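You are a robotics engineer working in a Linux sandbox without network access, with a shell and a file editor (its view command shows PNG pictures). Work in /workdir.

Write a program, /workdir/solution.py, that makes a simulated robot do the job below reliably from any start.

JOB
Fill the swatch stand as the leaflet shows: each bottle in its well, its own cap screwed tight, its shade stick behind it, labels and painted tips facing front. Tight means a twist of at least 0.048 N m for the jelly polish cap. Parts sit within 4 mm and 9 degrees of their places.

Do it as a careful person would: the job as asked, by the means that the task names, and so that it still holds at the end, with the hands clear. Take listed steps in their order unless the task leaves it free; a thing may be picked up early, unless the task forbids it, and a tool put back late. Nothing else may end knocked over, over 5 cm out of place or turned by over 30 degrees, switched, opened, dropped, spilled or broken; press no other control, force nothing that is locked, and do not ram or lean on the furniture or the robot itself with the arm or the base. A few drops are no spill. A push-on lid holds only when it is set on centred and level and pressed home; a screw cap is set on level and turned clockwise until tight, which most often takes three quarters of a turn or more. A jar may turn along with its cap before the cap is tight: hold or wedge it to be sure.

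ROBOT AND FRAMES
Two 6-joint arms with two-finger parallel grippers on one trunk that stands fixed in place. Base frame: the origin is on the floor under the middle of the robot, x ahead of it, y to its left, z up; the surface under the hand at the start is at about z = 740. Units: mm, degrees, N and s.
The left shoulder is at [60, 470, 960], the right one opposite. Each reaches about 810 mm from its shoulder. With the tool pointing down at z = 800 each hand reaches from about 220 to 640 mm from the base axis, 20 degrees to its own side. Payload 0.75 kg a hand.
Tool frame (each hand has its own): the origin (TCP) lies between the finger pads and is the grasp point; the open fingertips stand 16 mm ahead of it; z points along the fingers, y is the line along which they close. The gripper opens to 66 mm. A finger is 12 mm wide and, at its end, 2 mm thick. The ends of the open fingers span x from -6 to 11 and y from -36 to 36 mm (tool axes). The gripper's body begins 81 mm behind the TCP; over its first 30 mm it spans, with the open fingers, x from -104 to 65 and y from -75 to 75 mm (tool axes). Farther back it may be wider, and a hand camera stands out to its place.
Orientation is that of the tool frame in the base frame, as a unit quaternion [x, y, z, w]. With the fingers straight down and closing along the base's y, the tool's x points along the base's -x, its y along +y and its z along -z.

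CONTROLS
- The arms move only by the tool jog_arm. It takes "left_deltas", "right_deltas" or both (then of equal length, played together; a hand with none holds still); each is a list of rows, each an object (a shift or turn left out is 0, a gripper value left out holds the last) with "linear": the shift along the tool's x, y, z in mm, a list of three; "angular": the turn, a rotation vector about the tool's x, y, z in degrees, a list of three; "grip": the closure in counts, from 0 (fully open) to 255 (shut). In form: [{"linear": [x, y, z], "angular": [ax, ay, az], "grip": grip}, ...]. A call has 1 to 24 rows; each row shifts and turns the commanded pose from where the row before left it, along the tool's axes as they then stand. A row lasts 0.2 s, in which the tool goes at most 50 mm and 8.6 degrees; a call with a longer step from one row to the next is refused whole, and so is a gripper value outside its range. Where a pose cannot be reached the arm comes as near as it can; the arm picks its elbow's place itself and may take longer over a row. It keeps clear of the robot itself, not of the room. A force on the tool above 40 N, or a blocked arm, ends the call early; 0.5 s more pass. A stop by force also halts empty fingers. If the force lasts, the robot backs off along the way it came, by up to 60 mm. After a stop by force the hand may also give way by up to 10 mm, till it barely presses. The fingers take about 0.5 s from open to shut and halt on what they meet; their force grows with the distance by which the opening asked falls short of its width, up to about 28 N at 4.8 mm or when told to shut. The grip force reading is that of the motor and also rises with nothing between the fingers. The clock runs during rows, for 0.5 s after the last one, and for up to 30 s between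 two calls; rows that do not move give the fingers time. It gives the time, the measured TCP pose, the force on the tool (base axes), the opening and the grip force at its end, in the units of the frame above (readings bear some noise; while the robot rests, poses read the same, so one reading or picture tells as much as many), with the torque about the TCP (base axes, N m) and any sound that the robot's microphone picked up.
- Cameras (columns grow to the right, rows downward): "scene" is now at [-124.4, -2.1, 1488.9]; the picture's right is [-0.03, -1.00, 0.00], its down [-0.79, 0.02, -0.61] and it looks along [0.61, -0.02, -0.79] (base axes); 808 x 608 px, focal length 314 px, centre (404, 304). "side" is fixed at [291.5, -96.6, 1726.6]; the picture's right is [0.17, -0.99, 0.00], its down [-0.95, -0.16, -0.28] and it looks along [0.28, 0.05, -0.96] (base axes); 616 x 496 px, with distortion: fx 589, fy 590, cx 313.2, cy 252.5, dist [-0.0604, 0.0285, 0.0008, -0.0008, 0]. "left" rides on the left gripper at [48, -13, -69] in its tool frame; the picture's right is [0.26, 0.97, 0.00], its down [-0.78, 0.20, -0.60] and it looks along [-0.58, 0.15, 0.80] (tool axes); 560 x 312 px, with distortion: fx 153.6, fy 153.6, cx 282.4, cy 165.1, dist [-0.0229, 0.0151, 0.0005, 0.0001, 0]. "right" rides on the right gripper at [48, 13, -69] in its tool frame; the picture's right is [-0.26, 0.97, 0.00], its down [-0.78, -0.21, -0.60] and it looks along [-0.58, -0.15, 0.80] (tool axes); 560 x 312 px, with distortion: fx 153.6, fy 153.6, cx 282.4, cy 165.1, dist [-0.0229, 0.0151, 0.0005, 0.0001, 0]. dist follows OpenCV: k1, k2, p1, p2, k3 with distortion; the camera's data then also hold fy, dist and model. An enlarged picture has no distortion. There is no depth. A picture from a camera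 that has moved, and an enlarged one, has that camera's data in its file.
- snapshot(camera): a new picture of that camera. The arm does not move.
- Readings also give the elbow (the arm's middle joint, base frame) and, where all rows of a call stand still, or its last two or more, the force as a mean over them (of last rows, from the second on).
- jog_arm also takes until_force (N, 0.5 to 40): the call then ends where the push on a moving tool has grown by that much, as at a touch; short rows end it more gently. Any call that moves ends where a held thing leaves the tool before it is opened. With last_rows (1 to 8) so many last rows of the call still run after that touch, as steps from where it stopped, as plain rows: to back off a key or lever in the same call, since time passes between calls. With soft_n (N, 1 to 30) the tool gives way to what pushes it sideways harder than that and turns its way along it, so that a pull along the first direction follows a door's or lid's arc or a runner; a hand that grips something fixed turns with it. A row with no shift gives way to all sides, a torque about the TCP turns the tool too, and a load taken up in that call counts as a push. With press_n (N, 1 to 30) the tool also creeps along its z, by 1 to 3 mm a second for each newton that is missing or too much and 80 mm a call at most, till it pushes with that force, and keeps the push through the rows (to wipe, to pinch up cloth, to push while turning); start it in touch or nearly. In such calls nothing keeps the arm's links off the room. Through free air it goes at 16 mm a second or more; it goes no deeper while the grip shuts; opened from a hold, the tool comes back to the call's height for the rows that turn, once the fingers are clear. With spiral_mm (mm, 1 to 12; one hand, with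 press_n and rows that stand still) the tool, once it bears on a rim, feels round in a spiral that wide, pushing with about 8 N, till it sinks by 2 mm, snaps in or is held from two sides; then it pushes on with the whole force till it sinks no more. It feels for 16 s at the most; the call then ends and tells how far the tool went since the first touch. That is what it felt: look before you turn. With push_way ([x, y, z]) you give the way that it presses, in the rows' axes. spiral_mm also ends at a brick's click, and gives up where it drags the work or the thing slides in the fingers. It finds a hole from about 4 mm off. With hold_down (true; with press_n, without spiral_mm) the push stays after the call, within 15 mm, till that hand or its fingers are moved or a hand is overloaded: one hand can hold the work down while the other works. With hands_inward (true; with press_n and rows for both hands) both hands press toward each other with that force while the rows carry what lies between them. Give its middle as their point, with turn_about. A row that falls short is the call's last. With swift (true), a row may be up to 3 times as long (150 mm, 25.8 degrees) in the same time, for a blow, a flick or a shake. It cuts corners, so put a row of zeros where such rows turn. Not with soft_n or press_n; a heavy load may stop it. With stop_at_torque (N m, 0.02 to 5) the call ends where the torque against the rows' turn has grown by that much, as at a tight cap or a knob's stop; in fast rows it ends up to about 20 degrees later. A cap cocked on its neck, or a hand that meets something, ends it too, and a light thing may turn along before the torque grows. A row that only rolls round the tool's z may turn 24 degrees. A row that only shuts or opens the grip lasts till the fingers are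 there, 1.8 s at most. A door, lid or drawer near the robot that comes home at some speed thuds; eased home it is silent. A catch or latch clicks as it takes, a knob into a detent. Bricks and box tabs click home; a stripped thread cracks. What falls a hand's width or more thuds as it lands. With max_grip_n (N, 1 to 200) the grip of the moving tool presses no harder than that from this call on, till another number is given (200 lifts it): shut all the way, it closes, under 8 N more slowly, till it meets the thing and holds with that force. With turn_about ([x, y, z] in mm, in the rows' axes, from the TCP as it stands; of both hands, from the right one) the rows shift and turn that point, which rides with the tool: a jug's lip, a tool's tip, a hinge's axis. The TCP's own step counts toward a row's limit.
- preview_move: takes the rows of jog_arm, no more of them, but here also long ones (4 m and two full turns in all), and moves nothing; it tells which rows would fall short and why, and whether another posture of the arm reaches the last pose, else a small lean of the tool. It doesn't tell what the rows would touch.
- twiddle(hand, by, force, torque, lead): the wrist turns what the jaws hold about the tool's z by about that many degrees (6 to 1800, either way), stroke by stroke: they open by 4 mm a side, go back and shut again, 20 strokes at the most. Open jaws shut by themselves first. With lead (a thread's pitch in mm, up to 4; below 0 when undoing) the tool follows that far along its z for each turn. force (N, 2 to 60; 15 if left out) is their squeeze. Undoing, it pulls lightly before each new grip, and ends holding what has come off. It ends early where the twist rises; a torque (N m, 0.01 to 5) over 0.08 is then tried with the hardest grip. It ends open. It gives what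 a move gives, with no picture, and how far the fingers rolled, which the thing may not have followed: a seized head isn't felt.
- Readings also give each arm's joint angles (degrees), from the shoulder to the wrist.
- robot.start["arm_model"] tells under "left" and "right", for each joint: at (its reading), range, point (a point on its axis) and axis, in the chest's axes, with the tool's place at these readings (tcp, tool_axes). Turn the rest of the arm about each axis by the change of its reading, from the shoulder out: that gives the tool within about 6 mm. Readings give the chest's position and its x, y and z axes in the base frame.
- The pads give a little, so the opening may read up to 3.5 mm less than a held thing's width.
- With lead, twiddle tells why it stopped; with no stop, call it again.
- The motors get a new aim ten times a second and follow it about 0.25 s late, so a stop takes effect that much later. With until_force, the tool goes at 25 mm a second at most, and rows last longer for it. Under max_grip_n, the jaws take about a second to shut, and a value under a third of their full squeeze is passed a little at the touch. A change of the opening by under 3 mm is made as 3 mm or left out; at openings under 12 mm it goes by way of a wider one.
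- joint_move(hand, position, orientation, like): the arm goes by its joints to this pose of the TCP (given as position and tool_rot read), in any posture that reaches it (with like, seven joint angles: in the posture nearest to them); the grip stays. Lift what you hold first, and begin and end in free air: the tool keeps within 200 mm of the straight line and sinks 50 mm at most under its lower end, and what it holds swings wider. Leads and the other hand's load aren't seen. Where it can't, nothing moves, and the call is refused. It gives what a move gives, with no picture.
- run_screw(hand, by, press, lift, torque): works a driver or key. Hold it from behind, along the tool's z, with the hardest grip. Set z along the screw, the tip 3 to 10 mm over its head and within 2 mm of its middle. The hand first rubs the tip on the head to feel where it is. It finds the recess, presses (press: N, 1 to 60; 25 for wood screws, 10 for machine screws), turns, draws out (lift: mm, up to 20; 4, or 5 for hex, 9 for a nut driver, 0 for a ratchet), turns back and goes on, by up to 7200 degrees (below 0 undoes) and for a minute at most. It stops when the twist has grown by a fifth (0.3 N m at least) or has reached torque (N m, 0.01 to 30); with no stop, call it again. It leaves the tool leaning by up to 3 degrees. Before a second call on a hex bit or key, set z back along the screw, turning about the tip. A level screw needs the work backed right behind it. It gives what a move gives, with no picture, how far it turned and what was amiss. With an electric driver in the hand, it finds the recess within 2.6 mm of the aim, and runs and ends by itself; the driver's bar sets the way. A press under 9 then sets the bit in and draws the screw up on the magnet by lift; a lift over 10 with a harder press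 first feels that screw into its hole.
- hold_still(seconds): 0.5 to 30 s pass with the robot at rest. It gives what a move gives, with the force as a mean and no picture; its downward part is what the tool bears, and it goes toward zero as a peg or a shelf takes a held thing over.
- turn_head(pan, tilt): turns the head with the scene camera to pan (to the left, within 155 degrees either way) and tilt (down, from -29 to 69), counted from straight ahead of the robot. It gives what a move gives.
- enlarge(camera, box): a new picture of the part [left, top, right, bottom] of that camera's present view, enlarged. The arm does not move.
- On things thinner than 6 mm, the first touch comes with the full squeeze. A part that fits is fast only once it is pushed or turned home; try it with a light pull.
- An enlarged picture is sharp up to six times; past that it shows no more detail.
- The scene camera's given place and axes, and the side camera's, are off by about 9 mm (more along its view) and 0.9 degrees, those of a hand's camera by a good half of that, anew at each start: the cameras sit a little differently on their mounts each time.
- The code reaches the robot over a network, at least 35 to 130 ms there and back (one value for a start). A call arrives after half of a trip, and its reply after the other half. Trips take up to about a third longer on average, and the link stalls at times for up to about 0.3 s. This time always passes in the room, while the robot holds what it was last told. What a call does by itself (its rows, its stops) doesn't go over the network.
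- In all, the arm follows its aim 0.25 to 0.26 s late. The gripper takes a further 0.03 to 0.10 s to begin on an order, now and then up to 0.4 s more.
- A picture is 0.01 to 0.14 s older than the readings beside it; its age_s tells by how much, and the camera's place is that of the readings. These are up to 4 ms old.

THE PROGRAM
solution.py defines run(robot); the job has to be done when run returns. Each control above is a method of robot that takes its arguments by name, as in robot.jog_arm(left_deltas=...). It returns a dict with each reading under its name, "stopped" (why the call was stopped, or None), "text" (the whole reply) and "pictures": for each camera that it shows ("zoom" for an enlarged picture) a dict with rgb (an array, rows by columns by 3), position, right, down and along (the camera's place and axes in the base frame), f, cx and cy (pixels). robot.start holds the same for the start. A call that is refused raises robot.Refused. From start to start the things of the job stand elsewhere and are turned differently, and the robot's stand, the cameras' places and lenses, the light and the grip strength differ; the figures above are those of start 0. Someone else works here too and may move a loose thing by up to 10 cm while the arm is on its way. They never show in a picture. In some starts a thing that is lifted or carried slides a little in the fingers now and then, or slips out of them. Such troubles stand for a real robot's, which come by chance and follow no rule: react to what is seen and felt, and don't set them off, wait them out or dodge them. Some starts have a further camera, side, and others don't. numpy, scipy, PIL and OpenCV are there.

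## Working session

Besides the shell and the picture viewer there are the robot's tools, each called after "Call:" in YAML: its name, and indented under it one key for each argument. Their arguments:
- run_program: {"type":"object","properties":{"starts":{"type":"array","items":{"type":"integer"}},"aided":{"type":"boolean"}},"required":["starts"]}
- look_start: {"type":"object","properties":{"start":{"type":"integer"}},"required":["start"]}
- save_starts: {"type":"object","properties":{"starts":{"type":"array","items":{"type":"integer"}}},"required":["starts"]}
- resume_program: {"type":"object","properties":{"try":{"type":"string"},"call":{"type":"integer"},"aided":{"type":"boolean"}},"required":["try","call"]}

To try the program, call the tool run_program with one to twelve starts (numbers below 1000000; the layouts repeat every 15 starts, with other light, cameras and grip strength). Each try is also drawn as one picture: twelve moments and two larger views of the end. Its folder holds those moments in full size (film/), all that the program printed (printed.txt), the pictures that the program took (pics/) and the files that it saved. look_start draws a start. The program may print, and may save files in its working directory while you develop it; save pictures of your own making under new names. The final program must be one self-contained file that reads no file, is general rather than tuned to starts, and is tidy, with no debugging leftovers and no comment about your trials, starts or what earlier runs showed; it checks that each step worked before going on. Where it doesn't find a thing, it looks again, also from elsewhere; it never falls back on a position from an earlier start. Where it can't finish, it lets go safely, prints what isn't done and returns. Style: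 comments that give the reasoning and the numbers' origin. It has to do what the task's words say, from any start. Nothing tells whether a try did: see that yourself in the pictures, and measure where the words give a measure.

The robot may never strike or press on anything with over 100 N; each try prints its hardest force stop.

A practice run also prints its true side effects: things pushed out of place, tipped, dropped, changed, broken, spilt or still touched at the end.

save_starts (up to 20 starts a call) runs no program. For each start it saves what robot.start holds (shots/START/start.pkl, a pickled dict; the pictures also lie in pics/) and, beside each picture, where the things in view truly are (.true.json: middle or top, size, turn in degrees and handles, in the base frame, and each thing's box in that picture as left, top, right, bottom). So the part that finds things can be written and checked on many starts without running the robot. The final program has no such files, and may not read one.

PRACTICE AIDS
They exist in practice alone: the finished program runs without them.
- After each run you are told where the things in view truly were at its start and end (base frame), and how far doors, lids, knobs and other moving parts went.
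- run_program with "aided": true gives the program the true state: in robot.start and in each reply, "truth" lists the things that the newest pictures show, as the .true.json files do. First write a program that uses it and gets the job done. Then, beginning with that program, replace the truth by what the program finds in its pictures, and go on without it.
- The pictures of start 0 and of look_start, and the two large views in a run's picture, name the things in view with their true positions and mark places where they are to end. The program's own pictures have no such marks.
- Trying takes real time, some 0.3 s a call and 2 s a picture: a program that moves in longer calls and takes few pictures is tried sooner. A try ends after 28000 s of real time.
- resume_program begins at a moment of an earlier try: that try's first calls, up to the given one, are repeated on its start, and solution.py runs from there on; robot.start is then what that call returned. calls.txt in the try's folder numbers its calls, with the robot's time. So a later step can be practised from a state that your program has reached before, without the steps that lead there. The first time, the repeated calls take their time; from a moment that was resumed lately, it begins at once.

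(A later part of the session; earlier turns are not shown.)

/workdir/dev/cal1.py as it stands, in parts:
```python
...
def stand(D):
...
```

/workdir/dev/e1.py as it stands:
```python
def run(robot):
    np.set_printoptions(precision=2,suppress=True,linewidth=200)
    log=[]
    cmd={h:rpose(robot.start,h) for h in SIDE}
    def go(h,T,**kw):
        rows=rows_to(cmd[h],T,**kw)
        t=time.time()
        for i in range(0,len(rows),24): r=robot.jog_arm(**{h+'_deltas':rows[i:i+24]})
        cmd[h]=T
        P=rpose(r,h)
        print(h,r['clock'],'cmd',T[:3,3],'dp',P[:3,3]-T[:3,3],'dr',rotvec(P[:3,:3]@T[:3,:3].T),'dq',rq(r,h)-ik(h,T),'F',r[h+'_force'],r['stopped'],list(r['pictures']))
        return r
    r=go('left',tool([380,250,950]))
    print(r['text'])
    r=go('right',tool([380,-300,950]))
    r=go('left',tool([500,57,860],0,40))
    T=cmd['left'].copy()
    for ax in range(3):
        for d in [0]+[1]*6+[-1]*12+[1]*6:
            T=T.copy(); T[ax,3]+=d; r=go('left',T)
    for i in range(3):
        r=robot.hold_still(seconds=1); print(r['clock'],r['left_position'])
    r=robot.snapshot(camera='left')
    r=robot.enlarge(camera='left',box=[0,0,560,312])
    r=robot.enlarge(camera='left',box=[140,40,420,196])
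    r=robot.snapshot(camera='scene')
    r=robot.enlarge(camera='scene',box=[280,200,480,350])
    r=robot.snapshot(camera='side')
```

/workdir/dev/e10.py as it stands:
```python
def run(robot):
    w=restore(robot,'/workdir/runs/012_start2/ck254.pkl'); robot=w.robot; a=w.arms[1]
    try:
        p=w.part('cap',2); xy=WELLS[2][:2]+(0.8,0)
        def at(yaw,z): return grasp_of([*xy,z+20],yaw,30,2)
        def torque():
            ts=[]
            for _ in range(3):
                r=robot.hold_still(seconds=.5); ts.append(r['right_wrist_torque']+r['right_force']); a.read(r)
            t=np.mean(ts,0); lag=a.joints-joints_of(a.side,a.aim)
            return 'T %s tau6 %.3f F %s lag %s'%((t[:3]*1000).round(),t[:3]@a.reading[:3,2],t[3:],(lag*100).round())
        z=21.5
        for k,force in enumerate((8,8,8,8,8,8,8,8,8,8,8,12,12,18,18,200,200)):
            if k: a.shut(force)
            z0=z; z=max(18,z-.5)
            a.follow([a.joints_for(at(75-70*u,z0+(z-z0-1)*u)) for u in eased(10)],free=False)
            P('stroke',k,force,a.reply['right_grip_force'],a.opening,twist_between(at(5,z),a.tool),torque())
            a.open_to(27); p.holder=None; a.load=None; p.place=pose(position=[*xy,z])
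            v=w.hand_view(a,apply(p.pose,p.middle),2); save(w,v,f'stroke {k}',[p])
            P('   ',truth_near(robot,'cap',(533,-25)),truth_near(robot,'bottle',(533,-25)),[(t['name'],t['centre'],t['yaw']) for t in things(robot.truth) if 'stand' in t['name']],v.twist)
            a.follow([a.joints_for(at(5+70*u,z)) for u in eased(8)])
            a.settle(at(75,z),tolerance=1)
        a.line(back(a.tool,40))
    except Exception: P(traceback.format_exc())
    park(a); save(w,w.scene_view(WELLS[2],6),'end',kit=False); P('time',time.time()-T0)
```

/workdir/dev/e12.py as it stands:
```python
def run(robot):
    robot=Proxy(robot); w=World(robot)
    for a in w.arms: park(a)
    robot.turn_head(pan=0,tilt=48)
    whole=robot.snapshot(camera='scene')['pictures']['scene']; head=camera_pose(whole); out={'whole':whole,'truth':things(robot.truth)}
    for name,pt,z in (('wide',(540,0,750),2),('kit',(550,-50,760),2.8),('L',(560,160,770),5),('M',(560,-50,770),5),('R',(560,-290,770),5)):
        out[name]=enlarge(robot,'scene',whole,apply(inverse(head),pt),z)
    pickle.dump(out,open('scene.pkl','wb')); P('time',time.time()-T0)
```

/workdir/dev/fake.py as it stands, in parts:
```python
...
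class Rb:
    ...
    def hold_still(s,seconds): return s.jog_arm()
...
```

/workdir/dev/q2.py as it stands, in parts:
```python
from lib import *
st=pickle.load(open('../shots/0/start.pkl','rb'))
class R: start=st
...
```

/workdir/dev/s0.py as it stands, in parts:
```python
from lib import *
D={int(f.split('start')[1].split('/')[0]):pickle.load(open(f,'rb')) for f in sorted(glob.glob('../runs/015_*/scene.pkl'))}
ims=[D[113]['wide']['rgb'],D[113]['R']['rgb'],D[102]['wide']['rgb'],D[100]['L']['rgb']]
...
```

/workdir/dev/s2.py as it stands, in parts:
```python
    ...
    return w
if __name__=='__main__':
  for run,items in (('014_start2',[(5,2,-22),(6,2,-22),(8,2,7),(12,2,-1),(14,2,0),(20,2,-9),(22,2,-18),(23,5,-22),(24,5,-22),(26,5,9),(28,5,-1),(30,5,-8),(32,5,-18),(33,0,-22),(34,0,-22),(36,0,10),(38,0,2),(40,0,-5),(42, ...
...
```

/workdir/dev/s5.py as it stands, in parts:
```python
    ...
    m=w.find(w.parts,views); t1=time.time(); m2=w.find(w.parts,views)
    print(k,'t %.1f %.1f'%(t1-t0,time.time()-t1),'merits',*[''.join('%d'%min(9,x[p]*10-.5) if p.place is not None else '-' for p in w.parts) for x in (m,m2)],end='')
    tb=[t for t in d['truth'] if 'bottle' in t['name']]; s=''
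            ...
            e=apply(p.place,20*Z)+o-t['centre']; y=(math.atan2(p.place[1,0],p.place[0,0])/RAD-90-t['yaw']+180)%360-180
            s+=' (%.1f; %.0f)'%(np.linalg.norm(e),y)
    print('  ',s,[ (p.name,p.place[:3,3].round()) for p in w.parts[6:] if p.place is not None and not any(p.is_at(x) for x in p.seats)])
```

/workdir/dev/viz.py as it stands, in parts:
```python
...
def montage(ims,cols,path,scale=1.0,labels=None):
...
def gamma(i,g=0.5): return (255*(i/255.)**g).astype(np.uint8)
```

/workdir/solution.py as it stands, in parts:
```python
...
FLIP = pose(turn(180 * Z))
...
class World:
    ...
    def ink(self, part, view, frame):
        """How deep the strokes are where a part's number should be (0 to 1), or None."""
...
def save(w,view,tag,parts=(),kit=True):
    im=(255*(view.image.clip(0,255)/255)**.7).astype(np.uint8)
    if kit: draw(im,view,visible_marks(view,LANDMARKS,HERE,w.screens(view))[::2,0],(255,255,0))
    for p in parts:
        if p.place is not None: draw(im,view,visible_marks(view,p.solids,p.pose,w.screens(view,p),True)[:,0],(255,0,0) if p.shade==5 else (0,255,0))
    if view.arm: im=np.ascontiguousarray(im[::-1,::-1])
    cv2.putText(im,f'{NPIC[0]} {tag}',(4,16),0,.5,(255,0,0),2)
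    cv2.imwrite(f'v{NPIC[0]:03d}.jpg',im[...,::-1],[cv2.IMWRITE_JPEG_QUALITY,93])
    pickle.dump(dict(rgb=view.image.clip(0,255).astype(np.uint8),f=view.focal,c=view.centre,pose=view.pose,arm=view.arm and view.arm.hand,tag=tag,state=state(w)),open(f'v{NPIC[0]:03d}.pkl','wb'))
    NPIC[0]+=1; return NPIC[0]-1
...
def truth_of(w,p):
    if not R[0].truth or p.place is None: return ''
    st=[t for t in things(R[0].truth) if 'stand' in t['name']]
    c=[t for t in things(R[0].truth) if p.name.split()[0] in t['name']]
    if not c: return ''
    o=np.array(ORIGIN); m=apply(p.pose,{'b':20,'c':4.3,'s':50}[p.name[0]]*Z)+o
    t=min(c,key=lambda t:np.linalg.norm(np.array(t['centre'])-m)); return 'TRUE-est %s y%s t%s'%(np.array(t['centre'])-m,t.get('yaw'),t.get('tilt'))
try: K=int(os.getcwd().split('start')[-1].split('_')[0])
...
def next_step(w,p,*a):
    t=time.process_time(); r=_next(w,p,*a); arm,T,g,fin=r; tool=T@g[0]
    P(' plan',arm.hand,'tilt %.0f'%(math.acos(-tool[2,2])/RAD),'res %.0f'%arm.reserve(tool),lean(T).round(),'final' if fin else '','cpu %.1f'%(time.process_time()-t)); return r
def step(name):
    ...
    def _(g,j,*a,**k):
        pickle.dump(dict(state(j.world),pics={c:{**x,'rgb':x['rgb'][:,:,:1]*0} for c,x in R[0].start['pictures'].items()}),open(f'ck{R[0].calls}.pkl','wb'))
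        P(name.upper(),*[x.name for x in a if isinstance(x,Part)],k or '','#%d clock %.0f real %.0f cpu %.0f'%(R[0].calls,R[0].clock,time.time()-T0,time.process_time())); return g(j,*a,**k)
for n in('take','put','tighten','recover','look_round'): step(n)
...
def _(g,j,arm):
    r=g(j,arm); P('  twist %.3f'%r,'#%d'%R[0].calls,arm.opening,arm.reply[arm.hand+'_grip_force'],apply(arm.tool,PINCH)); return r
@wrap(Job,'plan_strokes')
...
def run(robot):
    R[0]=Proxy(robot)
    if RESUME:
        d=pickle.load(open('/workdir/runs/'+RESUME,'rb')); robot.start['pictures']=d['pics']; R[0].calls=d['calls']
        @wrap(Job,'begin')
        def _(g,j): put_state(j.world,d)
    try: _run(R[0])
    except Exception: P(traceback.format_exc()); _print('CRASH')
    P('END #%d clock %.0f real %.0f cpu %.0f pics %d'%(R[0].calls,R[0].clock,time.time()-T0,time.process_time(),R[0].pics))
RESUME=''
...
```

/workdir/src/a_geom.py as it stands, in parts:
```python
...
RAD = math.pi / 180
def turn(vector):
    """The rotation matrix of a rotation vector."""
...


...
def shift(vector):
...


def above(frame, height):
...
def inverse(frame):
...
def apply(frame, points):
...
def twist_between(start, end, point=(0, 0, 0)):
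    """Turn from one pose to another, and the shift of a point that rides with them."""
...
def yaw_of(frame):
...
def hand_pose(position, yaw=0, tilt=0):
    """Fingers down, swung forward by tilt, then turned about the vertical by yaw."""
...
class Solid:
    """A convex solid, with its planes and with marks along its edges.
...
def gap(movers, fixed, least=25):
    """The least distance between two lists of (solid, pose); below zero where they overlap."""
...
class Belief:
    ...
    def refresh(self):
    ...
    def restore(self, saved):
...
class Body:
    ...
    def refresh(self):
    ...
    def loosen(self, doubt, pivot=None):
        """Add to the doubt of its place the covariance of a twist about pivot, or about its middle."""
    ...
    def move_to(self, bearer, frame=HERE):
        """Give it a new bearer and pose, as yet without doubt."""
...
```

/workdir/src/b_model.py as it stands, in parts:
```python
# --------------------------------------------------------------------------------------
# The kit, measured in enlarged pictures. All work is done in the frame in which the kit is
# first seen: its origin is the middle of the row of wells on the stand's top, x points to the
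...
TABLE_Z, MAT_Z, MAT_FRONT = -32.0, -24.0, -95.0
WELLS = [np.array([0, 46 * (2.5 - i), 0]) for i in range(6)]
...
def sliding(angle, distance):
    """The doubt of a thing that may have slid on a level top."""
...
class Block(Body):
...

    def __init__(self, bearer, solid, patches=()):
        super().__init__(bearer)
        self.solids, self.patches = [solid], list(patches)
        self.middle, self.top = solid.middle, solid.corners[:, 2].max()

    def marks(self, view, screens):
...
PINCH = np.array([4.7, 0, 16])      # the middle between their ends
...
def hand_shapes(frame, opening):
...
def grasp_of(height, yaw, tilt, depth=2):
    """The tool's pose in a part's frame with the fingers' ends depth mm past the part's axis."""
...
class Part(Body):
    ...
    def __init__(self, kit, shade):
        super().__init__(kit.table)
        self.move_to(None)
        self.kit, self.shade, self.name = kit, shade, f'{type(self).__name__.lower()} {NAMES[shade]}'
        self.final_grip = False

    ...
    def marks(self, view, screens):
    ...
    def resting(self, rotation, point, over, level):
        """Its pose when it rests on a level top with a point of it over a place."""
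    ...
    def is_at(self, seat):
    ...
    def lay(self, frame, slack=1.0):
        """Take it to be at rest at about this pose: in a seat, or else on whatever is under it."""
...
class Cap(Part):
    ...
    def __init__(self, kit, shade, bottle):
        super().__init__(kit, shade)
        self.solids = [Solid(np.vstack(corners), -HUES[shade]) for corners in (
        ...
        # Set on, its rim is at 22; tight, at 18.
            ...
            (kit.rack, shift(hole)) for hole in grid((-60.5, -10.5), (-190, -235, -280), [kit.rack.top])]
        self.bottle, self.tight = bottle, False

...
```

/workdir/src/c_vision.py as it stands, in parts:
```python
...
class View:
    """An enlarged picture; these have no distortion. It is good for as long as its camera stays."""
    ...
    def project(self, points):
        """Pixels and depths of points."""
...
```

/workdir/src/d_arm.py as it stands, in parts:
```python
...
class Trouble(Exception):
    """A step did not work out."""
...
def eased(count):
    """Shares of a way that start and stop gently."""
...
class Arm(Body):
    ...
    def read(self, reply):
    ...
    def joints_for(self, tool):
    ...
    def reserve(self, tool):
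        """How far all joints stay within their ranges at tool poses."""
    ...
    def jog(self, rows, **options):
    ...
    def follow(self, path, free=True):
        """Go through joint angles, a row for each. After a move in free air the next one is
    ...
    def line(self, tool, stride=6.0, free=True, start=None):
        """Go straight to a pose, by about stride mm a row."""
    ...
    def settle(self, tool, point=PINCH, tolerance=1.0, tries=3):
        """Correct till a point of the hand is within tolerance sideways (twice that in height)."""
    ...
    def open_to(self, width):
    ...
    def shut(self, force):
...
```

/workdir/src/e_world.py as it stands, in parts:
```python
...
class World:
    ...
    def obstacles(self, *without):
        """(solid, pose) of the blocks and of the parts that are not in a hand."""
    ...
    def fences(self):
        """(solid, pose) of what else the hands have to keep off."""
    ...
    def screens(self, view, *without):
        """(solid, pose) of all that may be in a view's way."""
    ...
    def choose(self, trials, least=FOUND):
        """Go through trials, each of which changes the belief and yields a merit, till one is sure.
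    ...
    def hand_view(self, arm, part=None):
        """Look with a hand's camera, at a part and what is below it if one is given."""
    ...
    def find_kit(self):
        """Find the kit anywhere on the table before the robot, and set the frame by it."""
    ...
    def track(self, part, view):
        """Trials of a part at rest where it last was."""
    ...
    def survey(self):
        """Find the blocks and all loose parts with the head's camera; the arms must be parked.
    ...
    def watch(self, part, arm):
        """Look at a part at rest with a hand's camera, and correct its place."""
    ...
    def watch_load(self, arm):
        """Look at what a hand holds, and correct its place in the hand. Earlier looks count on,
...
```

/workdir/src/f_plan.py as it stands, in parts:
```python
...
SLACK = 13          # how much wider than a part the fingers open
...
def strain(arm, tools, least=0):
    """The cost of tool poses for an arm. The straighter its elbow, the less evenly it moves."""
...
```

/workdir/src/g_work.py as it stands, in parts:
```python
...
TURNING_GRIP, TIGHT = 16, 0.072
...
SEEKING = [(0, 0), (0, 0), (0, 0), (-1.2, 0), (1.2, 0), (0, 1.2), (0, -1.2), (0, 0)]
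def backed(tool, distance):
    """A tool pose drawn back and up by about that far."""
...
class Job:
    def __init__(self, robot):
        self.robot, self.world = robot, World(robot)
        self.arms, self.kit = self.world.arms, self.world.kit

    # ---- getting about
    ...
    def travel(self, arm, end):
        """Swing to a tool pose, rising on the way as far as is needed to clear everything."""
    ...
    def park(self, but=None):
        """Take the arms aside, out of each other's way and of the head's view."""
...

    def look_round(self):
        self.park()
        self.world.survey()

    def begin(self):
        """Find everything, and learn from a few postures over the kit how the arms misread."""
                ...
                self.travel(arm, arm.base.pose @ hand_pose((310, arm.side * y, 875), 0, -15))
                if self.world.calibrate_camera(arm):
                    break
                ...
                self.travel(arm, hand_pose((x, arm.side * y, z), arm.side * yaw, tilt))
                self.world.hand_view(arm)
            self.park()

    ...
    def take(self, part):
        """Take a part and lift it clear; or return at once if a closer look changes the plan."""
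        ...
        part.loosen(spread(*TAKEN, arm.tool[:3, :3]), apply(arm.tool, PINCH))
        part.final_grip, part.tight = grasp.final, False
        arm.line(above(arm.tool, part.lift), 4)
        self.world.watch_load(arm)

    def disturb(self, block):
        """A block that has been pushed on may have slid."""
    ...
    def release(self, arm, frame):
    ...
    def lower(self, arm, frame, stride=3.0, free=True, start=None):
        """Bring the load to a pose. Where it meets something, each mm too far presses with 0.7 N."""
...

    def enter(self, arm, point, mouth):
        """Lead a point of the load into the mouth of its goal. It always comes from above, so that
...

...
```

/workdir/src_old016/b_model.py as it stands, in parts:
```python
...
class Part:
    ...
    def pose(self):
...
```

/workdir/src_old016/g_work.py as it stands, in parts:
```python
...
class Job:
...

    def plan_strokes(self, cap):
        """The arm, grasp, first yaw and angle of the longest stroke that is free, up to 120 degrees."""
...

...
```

```bash
cd /workdir; python - <<'E'
import re
s=open('src/g_work.py').read()
s=s[:s.index('    def enter(self, arm, point, mouth):')]
s=s.replace("        part.final_grip, part.tight = grasp.final, False\n","        part.final_grip = grasp.final\n        self.tight.discard(part)\n")
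s=s.replace("        self.arms, self.kit = self.world.arms, self.world.kit\n","        self.arms, self.kit, self.tight = self.world.arms, self.world.kit, set()\n")
s+='''    def enter(self, arm, spin, point, mouth):
        """Lead a point of the load into the mouth of its goal. It always comes from above, so that
        the joints keep moving the same way, and it is seen to have gone in."""
        def over(x, y, height):
            goal = part.goal @ spin
            return shift((x, y, mouth + height - apply(goal, point)[2])) @ goal

        def offset():
            return apply(part.pose, point) - apply(over(0, 0, 0), point)

        part = arm.load
        for x, y in SEEKING:
            first = x + part.wipe[0]
            for _ in range(4):
                if offset()[2] < 8 or np.linalg.norm(offset()[:2]) > 5:
                    self.lower(arm, over(first, y, 12), 5)
                    self.world.watch_load(arm)
                self.lower(arm, over(first, y, 4))
                self.world.watch_load(arm)
                if np.linalg.norm(offset()[:2] - (first, y)) < 1.5:
                    break
            start = None
            for k, along in enumerate(part.wipe):
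                aim = over(x + along, y, -4 - 0.5 * k - (len(part.wipe) == 1))
                self.lower(arm, aim, 2.5, False, start)
                start = aim
                if offset()[2] < -2:
                    break
            self.disturb(self.kit.stand)
            self.world.watch_load(arm)
            if offset()[2] < -2:
                return
            self.lower(arm, above(part.pose, 10), 4)
        raise Trouble(f'{part.name} does not go in')

    def insert(self, arm, spin):
        """Lead the load into its goal, mouth by mouth, and press it down."""
        part = arm.load
        for point, mouth in part.entries:
            self.enter(arm, spin, point, mouth)
        for depth in (1, 4, 7):
            self.lower(arm, above(part.goal @ spin, -depth), 2.5, False)
            if part.pose[2, 3] < part.goal[2, 3] + 3.5:
                return
        raise Trouble(f'{part.name} does not go all the way down')

    def put(self, part):
        """Carry a held part to its goal or to a stage, let go, and see that it stays there."""
        arm, target, _, final = next_step(self.world, part)
        spin = inverse(part.goal) @ target
        self.travel(arm, above(target, part.lift + 8 if final else 20) @ inverse(part.place))
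        view = self.world.watch_load(arm)
        if final:
            if isinstance(part, Cap):
                self.world.choose(self.world.track(part.bottle, view))
            self.insert(arm, spin)
            self.release(arm, part.goal)
        else:
            for height in (10, 4):
                self.lower(arm, above(target, height))
                self.world.watch_load(arm)
            arm.settle(above(target, 4) @ inverse(part.place), apply(part.place, part.middle), 2.5)
            self.lower(arm, above(target, -2), 2.5, False)
            self.release(arm, part.pose)
        arm.line(backed(arm.tool, 22))
        self.world.watch(part, arm)
        arm.line(backed(arm.tool, 26), 10)

    def set_down(self, arm):
        """Leave a load that can't be brought to its place on the bare table."""
        part, spot = arm.load, apply(arm.base.pose, (350, arm.side * 150, 0))
        place = part.resting(part.pose[:3, :3], part.middle, spot, TABLE_Z)
        self.travel(arm, above(place, 25) @ inverse(part.place))
        self.lower(arm, place)
        self.release(arm, place)
        arm.line(backed(arm.tool, 45))

    # ---- screwing
    def plan_strokes(self, cap):
        """The arm, the grasp and the first and last yaw of the best stroke of up to 120 degrees. A
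        long one saves time, but one that strains the arm would drag the stand about."""
        others, best = self.world.obstacles(cap, cap.bottle) + self.world.fences(), (-np.inf,)
        yaws = np.arange(150, -151, -10)
        for arm, tilt in product(self.arms, (20, 28, 36, 44, 52)):
            grasp = grasp_of(21, 0, tilt)
            tools = [pose(turn(yaw * Z), cap.goal[:3, 3]) @ grasp for yaw in yaws]
            costs = [cost if cost < 5 and gap(hand_shapes(tool, 16.4 + SLACK), others, 8) > 5 else np.inf
                     for tool, cost in zip(tools, strain(arm, np.array(tools)))]
            for first, steps in product(range(len(yaws) - 4), range(4, 13)):
                run = costs[first:first + steps + 1]
                merit = 10 * len(run) - tilt / 2 - 30 * max(run) - abs(yaws[first] - 5 * len(run)) / 20
                if merit > best[0]:
                    best = merit, arm, grasp, yaws[first], yaws[first + len(run) - 1]
        if len(best) == 1:
            raise Trouble(f'there is no room to turn {cap.name}')
        return best[1:]

    def twist(self, arm):
        """The torque with which a hand turns clockwise about the vertical. It is read about the
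        tool's own axis, since only that joint has little friction."""
        torques = []
        for _ in range(3):
            arm.read(self.robot.hold_still(seconds=0.5))
            torques.append(arm.torque)
        return np.mean(torques, 0) @ arm.reading[:3, 2] / arm.reading[2, 2]

    def tighten(self, cap):
        """Turn a cap stroke by stroke till the fingers slip on it twice with enough torque.
        The well holds the bottle."""
        def tool(yaw, offset=0):
            return pose(turn(yaw * Z), cap.goal[:3, 3] + offset) @ grasp

        def stroke(start, end, push=None):
            arm.follow([arm.joints_for(tool(start + share * (end - start), 0 if push is None else share * push))
                        for share in eased(3 + int(abs(end - start) / 9))], push is None)

        def grip(yaw, force):
            arm.settle(tool(yaw), tolerance=1.2)
            arm.shut(force)
            if not 13 < arm.hand.opening < 18:
                raise Trouble(f'the fingers missed {cap.name}')

        def let_go():
            arm.open_to(16.4 + SLACK)
            self.disturb(self.kit.stand)
            cap.lay(cap.goal)
            bottle.lay(bottle.goal)
            bottle.loosen(sliding(8, 0))

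        def bottle_yaw():
            """Look, with the fingers open round the cap."""
            self.world.choose(self.world.track(bottle, self.world.watch(cap, arm)))
            return yaw_of(inverse(bottle.goal) @ bottle.pose)

        bottle = cap.bottle
        arm, grasp, first, last = self.plan_strokes(cap)
        self.park(but=arm)
        arm.open_to(16.4 + SLACK)
        self.travel(arm, tool(first, 30 * Z))
        bottle_yaw()
        arm.settle(tool(first, 26 * Z), tolerance=3)
        arm.line(tool(first))
        firm = 0
        for turned in range(first - last, 1500, first - last):      # the thread has about a turn and a half
            bottle_yaw()
            grip(first, TURNING_GRIP if turned < 900 else 28)
            # Aiming lower follows the thread. Aiming at where the stand first stood keeps it there.
            stroke(first, last, np.r_[(WELLS[cap.shade] - bottle.goal[:3, 3])[:2].clip(-2, 2), -1.5])
            firm = firm + 1 if turned > 200 and self.twist(arm) > TIGHT else 0
            if firm == 2:
                break
            let_go()
            stroke(last, first)
        else:
            raise Trouble(f'{cap.name} does not get tight')
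        # The bottle has been turned to the end of its play in the well: turn it back to the middle.
        yaw, askew = last, -8
        for tries_left in (3, 2, 1, 0):
            stroke(yaw, yaw - askew, 0 * Z)
            let_go()
            yaw, askew = yaw - askew, bottle_yaw()
            if abs(askew) < 3.5 or not tries_left:
                break
            grip(yaw, TURNING_GRIP)
        arm.line(above(arm.tool, 30))
        if abs(askew) > 7:
            raise Trouble(f'{bottle.name} does not face front')
        self.tight.add(cap)

    # ---- the whole
    def done(self, part):
        return part.is_at(part.goal) and (part in self.tight or not isinstance(part, Cap))

    def hunt(self, part):
        """Look from above, with the hands' cameras, for a part that the head can't see."""
        for arm in self.arms:
            self.park(but=arm)
            for x, y in product((-30, -150), (330, 200, 70)):
                self.travel(arm, hand_pose((x, arm.base.pose[1, 3] + arm.side * y, 150), 0, 0))
                self.world.find([part], [self.world.hand_view(arm)])
                if part.bearer:
                    return
        raise Trouble(f'{part.name} is not in sight')

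    def recover(self):
        """After a mishap: let go of nothing that is truly held, get clear, and look afresh."""
        for arm in self.arms:
            arm.jog([{}])
            if arm.load and arm.hand.opening < 5:
                arm.load.move_to(None)
            if not arm.load:
                arm.open_to(min(arm.hand.opening + SLACK, 36))
            if arm.tool[2, 3] < 130:
                arm.line(above(arm.tool, 40), 4)
        self.look_round()

    def advance(self, part):
        """Do the next step that a part needs."""
        if not part.bearer:
            self.hunt(part)
        elif not part.at_rest:
            self.put(part)
        elif part.is_at(part.goal):
            self.tighten(part)
        else:
            self.take(part)

    def finish(self, part):
        """Bring a part to its place, and after a mishap try again from how things then are."""
        mishaps, upset = 0, False
        for _ in range(24):
            try:
                if upset:
                    self.recover()
                upset = False
                if self.done(part) or mishaps > 4 or isinstance(part, Cap) and not self.done(part.bottle):
                    break
                self.advance(part)
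            except Trouble as trouble:
                print(f'Trying again, since {trouble}.')
                mishaps, upset = mishaps + 1, True
                if mishaps in (2, 4):       # the grip may be to blame
                    part.final_grip = False
                if mishaps > 6:
                    raise
        for arm in self.arms:
            if arm.load:
                self.set_down(arm)

    def work(self):
        self.begin()
        for _ in range(2):
            for part in self.world.parts:
                self.finish(part)
            self.look_round()
            if all(map(self.done, self.world.parts)):
                break


def run(robot):
    job = Job(robot)
    try:
        job.work()
    except (Trouble, robot.Refused) as trouble:
        print(f'Stopped, since {trouble}.')
    left = [part.name for part in job.world.parts if not job.done(part)]
    print('Not done: ' + ', '.join(left) if left else 'The stand is filled and the caps are tight.')
'''
open('src/g_work.py','w').write(s)
s=open('src/b_model.py').read()
s=s.replace("self.bottle, self.tight = bottle, False","self.bottle = bottle")
open('src/b_model.py','w').write(s)
E
cat > dev/devlib.py <<'E'


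# ---------------- development aids ----------------
import pickle,time,traceback,functools,os
np.set_printoptions(precision=1,suppress=True,linewidth=200)
LOG=open('out.txt','w'); NPIC=[0]; T0=time.time(); R=[None]; FITS=[]; JOB=[None]
LIMIT=dict(troubles=6,real=5400)
class Abort(BaseException): pass
def P(*a): print(*[('%.2f'%x if isinstance(x,(float,np.floating)) else x) for x in a],file=LOG,flush=True)
_print=print
def print(*a,**k):
    if 'file' in k: return _print(*a,**k)
    P('PRINT',*a)
    if str(a[0]).startswith('Trying'):
        LIMIT['troubles']-=1
        if LIMIT['troubles']<0: raise Abort
    else: _print(*a,**k)
def draw(im,view,pts,col):
    for u in view.project(pts)[0]:
        if np.all(abs(u)<5000): cv2.circle(im,tuple(np.round(u*16).astype(int)),8,col,-1,cv2.LINE_AA,4)
def lean(T): return np.r_[T[:3,3],T[:2,2]/RAD,yaw_of(T)] if T[2,2]>.9 else np.r_[T[:3,3],T[:3,2]*100,T[2,0]*100]
def save(w,view,tag,parts=(),kit=True):
    im=(255*(view.image.clip(0,255)/255)**.7).astype(np.uint8)
    if kit:
        sc=w.screens(view)
        for b in w.kit.loose: draw(im,view,b.marks(view,sc)[::2,0],(255,255,0))
    for p in parts:
        if p.bearer: draw(im,view,p.marks(view,w.screens(view,p))[:,0],(255,0,0) if p.shade==5 else (0,255,0))
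    if view.camera is not w.eye: im=np.ascontiguousarray(im[::-1,::-1])
    cv2.putText(im,f'{NPIC[0]} {tag}',(4,16),0,.5,(255,0,0),2)
    cv2.imwrite(f'v{NPIC[0]:03d}.jpg',im[...,::-1],[cv2.IMWRITE_JPEG_QUALITY,93])
    pickle.dump(dict(picture=view.picture,camera=view.camera.name,tag=tag,state=getattr(view,'before',None) or state(w),truth=R[0].truth),open(f'v{NPIC[0]:03d}.pkl','wb'))
    NPIC[0]+=1; return NPIC[0]-1
class Proxy:
    def __init__(s,robot,calls=0): s._r=robot; s.calls=calls; s.start=robot.start; s.Refused=robot.Refused; s.truth=None; s.clock=0; s.pics=0
    def __getattr__(s,k):
        def f(**kw):
            if time.time()-T0>LIMIT['real'] or os.path.exists('/workdir/STOP'): raise Abort
            r=getattr(s._r,k)(**kw); s.calls+=1; s.pics+=k in('enlarge','snapshot')
            if r.get('truth') and k in('enlarge','snapshot'): s.truth=r['truth']
            if 'left_position' in r: s.last=r
            s.clock=r.get('clock',s.clock)
            snd=[l for l in r.get('text','').split('\n') if 'sound' in l or 'heard' in l or 'short' in l]
            if r.get('stopped') or snd: P('   !!',s.calls,k,r.get('stopped'),snd)
            return r
        return f
def things(t):
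    if isinstance(t,dict): t=t.get('things',None) or [x for v in t.values() if isinstance(v,(list,dict)) for x in things(v)]
    return t or []
def true_thing(p):
    c=[t for t in things(R[0].truth) if p.name.split()[0] in t['name']]
    if not c or not p.bearer: return None,None
    m=apply(p.pose,{'b':20,'c':4.3,'s':50}[p.name[0]]*Z)+ORIGIN
    t=min(c,key=lambda t:np.linalg.norm(np.array(t['centre'])-m)); return t,np.array(t['centre'])-m
def truth_of(w,p):
    t,e=true_thing(p)
    return 'TRUE-est %s y%s t%s'%(e,t.get('yaw'),t.get('tilt')) if t else ''
try: K=int(os.getcwd().split('start')[-1].split('_')[0])
except Exception: K=0
ORIGIN=np.array([583.5 if K%15 in(3,12,13,14) else 533.5,-98 if K%15==11 else -48,772])
def state(w):
    B=w.belief.bodies; idx=lambda b:None if b is None else -1 if b is w.belief else B.index(b)
    return dict(calls=R[0].calls,doubt=w.belief.doubt.copy(),bodies=[(idx(b.bearer),b.place) for b in B],
        extra=[{k:v for k,v in b.__dict__.items() if k in('joints','ways','aim','reading','opening','grey','final_grip','torque','mode')} for b in B],
        clutter=[c.corners for c in w.clutter],tight=[B.index(c) for c in JOB[0].tight] if JOB[0] else [])
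def put_state(w,d):
    B=w.belief.bodies; w.clutter=[Solid(c,spacing=6) for c in d['clutter']]
    for b,x in zip(B,d['extra']): b.__dict__.update(x)
    w.belief.restore((d['doubt'],[(None if i is None else w.belief if i<0 else B[i],p) for i,p in d['bodies']]))
    if JOB[0]: JOB[0].tight={B[i] for i in d['tight']}
def wrap(cls,name):
    def deco(f):
        g=getattr(cls,name); setattr(cls,name,lambda *a,**k:f(g,*a,**k))
    return deco
@wrap(Job,'__init__')
def _(g,j,*a): g(j,*a); JOB[0]=j
@wrap(World,'fit')
def _(g,w,*a):
    r=g(w,*a); FITS.append('%.2f'%r); return r
@wrap(World,'locate')
def _(g,w,v):
    v.before=state(w); v.shares=g(w,v); return v.shares
def shares(w,v): return ''.join('%d'%min(9,v.shares[b]*10) if b in v.shares else '.' for b in w.kit.loose)
@wrap(World,'hand_view')
def _(g,w,arm,*a):
    T=arm.tool; v=g(w,arm,*a); w.lastview=v; v.twist=twist_between(T,arm.tool); FITS.clear()
    if not a: P('  cal',save(w,v,'cal'),shares(w,v),v.twist,'bias',arm.place,'base',lean(inverse(arm.base.pose)),'stand',lean(w.kit.stand.pose)[[0,1,5]])
    return v
def seen(g,w,p,tag,*a):
    T=p.pose
    try: return g(w,*a)
    finally:
        v=w.lastview; P('  %s'%tag,save(w,v,tag+' '+p.name,[p]),'#%d'%R[0].calls,'kit %s %.1f'%(shares(w,v),np.linalg.norm(v.twist[3:])),'/'.join(FITS),'d',twist_between(T,p.pose),'at',lean(p.pose),truth_of(w,p))
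@wrap(World,'watch')
def _(g,w,p,*a): return seen(g,w,p,'see',p,*a)
@wrap(World,'watch_load')
def _(g,w,arm): return seen(g,w,arm.load,'held',arm)
@wrap(World,'find')
def _(g,w,parts,views):
    m=g(w,parts,views); P('FIND','#%d'%R[0].calls,[save(w,v,'scene',w.parts) for v in views if not hasattr(v,'saved') and not setattr(v,'saved',1)],' '.join('%s%s:%s'%(p.name[0],p.shade+1,'-' if not p.bearer else '%.0f'%(10*m[p]-.5)+('' if any(p.is_at(s) for s in p.seat_poses) else str(lean(p.pose).round().astype(int)))) for p in parts),'blocks',*[lean(b.pose)[[0,1,5]] for b in w.kit.loose]); return m
@wrap(World,'calibrate_camera')
def _(g,w,arm):
    T=arm.camera.place; r=g(w,arm); P('mount',arm.name,r,twist_between(T,arm.camera.place)); return r
_next=next_step
def next_step(w,p,*a):
    t=time.process_time(); r=_next(w,p,*a); arm,T,g,fin=r; tool=T@g[0]
    P(' plan',arm.name,'tilt %.0f'%(math.acos(-tool[2,2])/RAD),'res %.0f elbow %.0f'%(arm.reserve(tool),arm.joints_for(tool)[2]),lean(T).round(),'final' if fin else '','cpu %.1f'%(time.process_time()-t)); return r
def checkpoint(j):
    pickle.dump(dict(state(j.world),pics={c:{**x,'rgb':x['rgb'][:,:,:1]*0} for c,x in R[0].start['pictures'].items()},start={k:v for k,v in R[0].start.items() if k.startswith(('left','right'))}),open(f'ck{R[0].calls}.pkl','wb'))
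def step(name):
    @wrap(Job,name)
    def _(g,j,*a,**k):
        checkpoint(j)
        P(name.upper(),*[x.name for x in a if isinstance(x,Part)],k or '','#%d clock %.0f real %.0f cpu %.0f'%(R[0].calls,R[0].clock,time.time()-T0,time.process_time()),'stand',lean(j.kit.stand.pose)[[0,1,5]]); return g(j,*a,**k)
for n in('take','put','tighten','recover','look_round','hunt','set_down'): step(n)
@wrap(Job,'lower')
def _(g,j,arm,T,stride=3.,free=True,start=None):
    g(j,arm,T,stride,free,start)
    if not free: P('  press',twist_between(T,arm.load.pose),'at',arm.load.pose[:3,3])
@wrap(Job,'twist')
def _(g,j,arm):
    r=g(j,arm); P('  twist %.3f'%r,'#%d'%R[0].calls,arm.hand.opening,R[0].last[arm.name+'_grip_force'],apply(arm.tool,PINCH)); return r
@wrap(Job,'plan_strokes')
def _(g,j,cap):
    r=g(j,cap); P(' strokes',r[0].name,'tilt %.0f'%(math.acos(-r[1][2,2])/RAD),r[2],r[3]); return r
@wrap(Arm,'shut')
def _(g,arm,f):
    g(arm,f)
    if f!=TURNING_GRIP: P('  shut',arm.hand.opening,R[0].last[arm.name+'_grip_force'])
_run=run
def run(robot):
    R[0]=Proxy(robot)
    if RESUME:
        d=pickle.load(open('/workdir/runs/'+RESUME,'rb')); robot.start['pictures']=d['pics']; R[0].calls=d['calls']
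        @wrap(Job,'begin')
        def _(g,j): put_state(j.world,d)
    try: _run(R[0])
    except Abort: P('ABORT'); _print('ABORT')
    except Exception: P(traceback.format_exc()); _print('CRASH')
    P('END #%d clock %.0f real %.0f cpu %.0f pics %d'%(R[0].calls,R[0].clock,time.time()-T0,time.process_time(),R[0].pics))
E
cat > dev/lib.py <<'E'
import glob,pickle,sys,time,os
for _f in sorted(glob.glob('/workdir/src/[a-y]_*.py')): exec(compile(open(_f).read(),_f,'exec'))
from viz import *
np.set_printoptions(precision=2,suppress=True,linewidth=200)
def draw(im,view,marks,col=(0,255,0),sc=1):
    for u in view.project(marks[:,0] if marks.ndim==3 else marks)[0]:
        if np.all(abs(u)<5000): cv2.circle(im,tuple(np.round(((u+.5)*sc-.5)*16).astype(int)),10,col,-1,cv2.LINE_AA,4)
    return im
def rgb(v,g=.7): return gamma(v.image,g)
def lean(T): return np.r_[T[:3,3],T[:2,2]/RAD,yaw_of(T)] if T[2,2]>.9 else np.r_[T[:3,3],T[:3,2]*100,T[2,0]*100]
def origin(k): return np.array([583.5 if k%15 in(3,12,13,14) else 533.5,-98 if k%15==11 else -48,772])
class Rb0:
    start=pickle.load(open('/workdir/shots/0/start.pkl','rb'))
def put_state(w,d):
    B=w.belief.bodies; w.clutter=[Solid(c,spacing=6) for c in d['clutter']]
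    for b,x in zip(B,d['extra']): b.__dict__.update(x)
    w.belief.restore((d['doubt'],[(None if i is None else w.belief if i<0 else B[i],p) for i,p in d['bodies']]))
def rundir(r): return sorted(glob.glob('/workdir/runs/'+r+'*'))[-1]
def load(r,n,w=None):
    d=pickle.load(open('%s/v%03d.pkl'%(rundir(r),n),'rb')); w=w or World(Rb0); put_state(w,d['state'])
    v=View(d['picture'],{'scene':w.eye,'left':w.arms[0].camera,'right':w.arms[1].camera}[d['camera']]); v.d=d; return w,v
def loadck(r,n):
    w=World(Rb0); put_state(w,pickle.load(open('%s/ck%d.pkl'%(rundir(r),n),'rb'))); return w
E
cat > dev/s3.py <<'E'
from lib import *
D={int(f.split('start')[1].split('/')[0]):pickle.load(open(f,'rb')) for f in sorted(glob.glob('../runs/015_*/scene.pkl'))}
class Fake:
    def __init__(s,d): s.d=d; s.start=pickle.load(open('../shots/0/start.pkl','rb')); s.start['pictures']['scene']=d['whole']; s.q=['wide','wide','L','M','R']
    def enlarge(s,**k): return {'pictures':{'zoom':s.d[s.q.pop(0) if s.q else 'wide']}}
def make(k):
    d=D[k]; w=World(Fake(d))
    for a in w.arms: a.joints=a.parked
    w.belief.refresh(); w.find_kit(); return w
if __name__=='__main__':
  ims=[]
  for k in D if len(sys.argv)<2 else map(int,sys.argv[1:]):
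    t0=time.time(); w=make(k); d=D[k]; t1=time.time(); o=origin(k); M={}
    f=w.find
    def find(p,v): r=f(p,v); M.update(r); return r
    w.find=find; w.survey()
    print(k,'kit err',(inverse(w.arms[0].base.pose)[:3,3]-o).round(),'t %.1f %.1f'%(t1-t0,time.time()-t1),'merits',''.join('%d'%min(9,M[p]*10) if p.bearer else '-' for p in w.parts),*[lean(b.pose)[[0,1,5]].round(1) for b in w.kit.loose])
    tb=[t for t in d['truth'] if 'bottle' in t['name']]; s=''
    for p,t in zip(w.parts,tb):
        if p.bearer:
            e=apply(p.pose,20*Z)+o-t['centre']; y=(yaw_of(p.pose)-90-t['yaw']+180)%360-180
            s+=' (%.1f; %.0f)'%(np.linalg.norm(e),y)
    print('  ',s,[(p.name,p.pose[:3,3].round()) for p in w.parts[6:] if p.bearer and not any(p.is_at(x) for x in p.seat_poses)])
    B=w.belief.bodies; idx=lambda b:None if b is None else -1 if b is w.belief else B.index(b)
    pickle.dump(dict(doubt=w.belief.doubt,bodies=[(idx(b.bearer),b.place) for b in B],extra=[{k:v for k,v in b.__dict__.items() if k in('joints','grey')} for b in B],clutter=[c.corners for c in w.clutter]),open('made%d.pkl'%k,'wb'))
E
cd dev; timeout 550 python s3.py
```

```text
100 kit err [-20.   6. -14.] t 9.3 3.3 merits 989969998988998998 [0. 0. 0.] [-0.5  0.1  0. ] [ 0.2 -0.1 -0.1] [-0.4  0.1  0. ] [-0.1 -0.2 -0. ]
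    (0.5; -1) (0.6; 179) (0.5; 0) (0.7; -0) (0.7; -2) (0.9; 2) []
101 kit err [ 21. -10. -17.] t 7.0 3.2 merits 899999898977898998 [0. 0. 0.] [-0.5  0.1  0. ] [ 0.3 -0.2 -0.1] [-0.3  0.   0. ] [ 0.1 -0.2 -0.1]
    (0.6; 1) (0.7; 1) (0.3; 4) (0.8; -2) (0.5; 2) (1.0; 1) []
102 kit err [-3. -2. 13.] t 6.9 5.5 merits 899959998987898999 [0. 0. 0.] [-0.5  0.1  0. ] [ 0.4 -0.1 -0.1] [-0.5  0.2 -0. ] [ 0.6 -0.1 -0.2]
    (0.4; -2) (0.6; 1) (0.5; -1) (0.7; -0) (0.6; 5) (1.0; 2) []
103 kit err [ 5. -1. -2.] t 7.0 4.1 merits 999965998987898999 [0. 0. 0.] [-0.6  0.1  0. ] [ 0.2 -0.1 -0.1] [-0.4  0.1  0. ] [ 0.2 -0.1 -0.1]
    (0.5; -4) (0.8; -2) (0.5; -1) (0.8; -0) (0.4; 10) (0.9; 5) []
104 kit err [  2.   5. -14.] t 7.7 3.5 merits 895988898977798988 [0. 0. 0.] [-0.5  0.1 -0. ] [ 0.1 -0.1 -0. ] [-0.1  0.2  0. ] [ 0.1 -0.2 -0. ]
    (0.5; -1) (0.7; -2) (12.9; -169) (0.7; -1) (0.6; 2) (1.0; -5) []
105 kit err [-14.  -7.  -7.] t 6.7 3.5 merits 997999798978898988 [0. 0. 0.] [-0.5  0.   0. ] [-0.  -0.1 -0. ] [-0.4  0.1 -0. ] [-0.1 -0.2 -0. ]
    (0.5; -4) (0.7; -2) (0.4; -3) (0.6; 178) (0.6; 2) (0.9; 1) []
106 kit err [ 7.  0. -8.] t 10.0 8.0 merits 896988898968798988 [0. 0. 0.] [-0.5  0.1  0. ] [ 0.2 -0.1 -0.1] [-0.3  0.2  0. ] [ 0.  -0.2 -0. ]
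    (0.4; -4) (0.7; -2) (0.5; 6) (0.8; 0) (0.5; -2) (1.0; 2) [('cap 06 Reef', array([  11., -197.,  -16.]))]
109 kit err [ -5.   4. -10.] t 6.5 2.6 merits 999999898988898988 [0. 0. 0.] [-0.5  0.1  0. ] [ 0.3 -0.1 -0.1] [-0.3  0.   0. ] [-0.2 -0.2 -0. ]
    (0.5; -3) (0.7; -3) (0.5; -0) (0.8; 0) (0.5; 0) (0.9; 1) []
110 kit err [ 5.  3. -5.] t 6.7 3.2 merits 899988798988998999 [0. 0. 0.] [-0.5  0.1  0. ] [ 0.2 -0.1 -0.1] [-0.3  0.   0. ] [-0.3 -0.3  0. ]
    (0.6; -2) (0.9; -178) (0.5; -1) (0.7; 0) (0.6; 0) (0.9; 1) [('cap 06 Reef', array([  12., -198.,  -16.]))]
111 kit err [ 5. -1.  5.] t 6.7 2.8 merits 898988998986898998 [0. 0. 0.] [-0.5  0.1  0. ] [ 0.1 -0.  -0.1] [-0.4  0.1  0. ] [-0.2 -0.2 -0. ]
    (0.4; -4) (0.7; -2) (0.5; -0) (0.8; 1) (0.5; -3) (1.0; 1) []
112 kit err [18.  7.  3.] t 7.8 5.8 merits 785978998978988988 [0. 0. 0.] [-0.5  0.1  0. ] [ 0.2 -0.  -0.1] [-0.9  0.4 -0.2] [-0.2 -0.3  0. ]
    (0.4; -2) (0.5; 176) (0.6; 175) (0.7; 0) (0.7; 2) (1.0; 2) [('cap 06 Reef', array([  12., -198.,  -16.]))]
113 kit err [ -2. -21. -10.] t 7.5 3.2 merits 998989898877898988 [0. 0. 0.] [-0.5  0.1  0. ] [ 0.1 -0.  -0.1] [-0.1  0.   0.1] [-0.4 -0.3  0. ]
    (0.5; -3) (0.6; -0) (0.5; -0) (0.7; 0) (0.6; 1) (0.9; 1) [('cap 04 Blush', array([  14., -339.,  -24.]))]
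```

```bash
cd /workdir/dev; cat viz.py; cat > s6.py <<'E'
from s3 import *
ims=[]
for k,idx in ((106,11),(110,11),(104,2),(100,1),(112,2),(105,3)):
    w=World(Rb0); put_state(w,pickle.load(open('made%d.pkl'%k,'rb'))); p=w.parts[idx]; d=D[k]
    vs=[View(d[n],w.eye) for n in 'LMR']; c=apply(p.pose,p.middle)
    v=min(vs,key=lambda v:np.linalg.norm(v.project(c)[0]-v.size/2)); u=v.project(c)[0].astype(int)
    im=cv2.resize(rgb(v),None,fx=2,fy=2); draw(im,v,p.marks(v,w.screens(v,p)),(255,0,0),2)
    im=np.pad(im,((200,200),(200,200),(0,0)))[2*u[1]:2*u[1]+400,2*u[0]:2*u[0]+400]; ims.append(np.ascontiguousarray(im))
    print(k,p.name,lean(p.pose),w.ink(p,v,p.pose),w.ink(p,v,p.pose@FLIP))
montage(ims,3,'a.png')
E
python s6.py
```

```text
import numpy as np, cv2, pickle
def montage(ims,cols,path,scale=1.0,labels=None):
    ims=[cv2.resize(i,None,fx=scale,fy=scale,interpolation=cv2.INTER_AREA if scale<1 else cv2.INTER_CUBIC) if scale!=1 else i.copy() for i in ims]
    H=max(i.shape[0] for i in ims); W=max(i.shape[1] for i in ims)
    out=np.zeros((H*((len(ims)+cols-1)//cols),W*cols,3),np.uint8)
    for k,i in enumerate(ims):
        i=np.ascontiguousarray(i)
        if labels is not None: cv2.putText(i,str(labels[k]),(4,16),0,0.55,(255,255,0),2)
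        out[k//cols*H:k//cols*H+i.shape[0],k%cols*W:k%cols*W+i.shape[1]]=i
    cv2.imwrite('/workdir/pics/'+path,out[...,::-1])
def gamma(i,g=0.5): return (255*(i/255.)**g).astype(np.uint8)
106 cap 06 Reef [  11.46 -197.01  -15.83   92.66  -37.62    0.03 -100.  ] None None
110 cap 06 Reef [  11.56 -197.89  -15.78   93.38  -35.79    0.2  -100.  ] None None
104 bottle 03 Ice [-37.54 278.87 -12.88  96.43  26.47  -0.3   -2.08] None None
100 bottle 02 Coral [-47.98 187.18 -24.07  -0.2    0.1  116.7 ] None None
112 bottle 03 Ice [-21.1  295.95 -24.04  -0.05   0.08 122.27] None None
105 bottle 04 Blush [-47.05 272.98 -24.05  -0.18   0.21 110.76] None None
```

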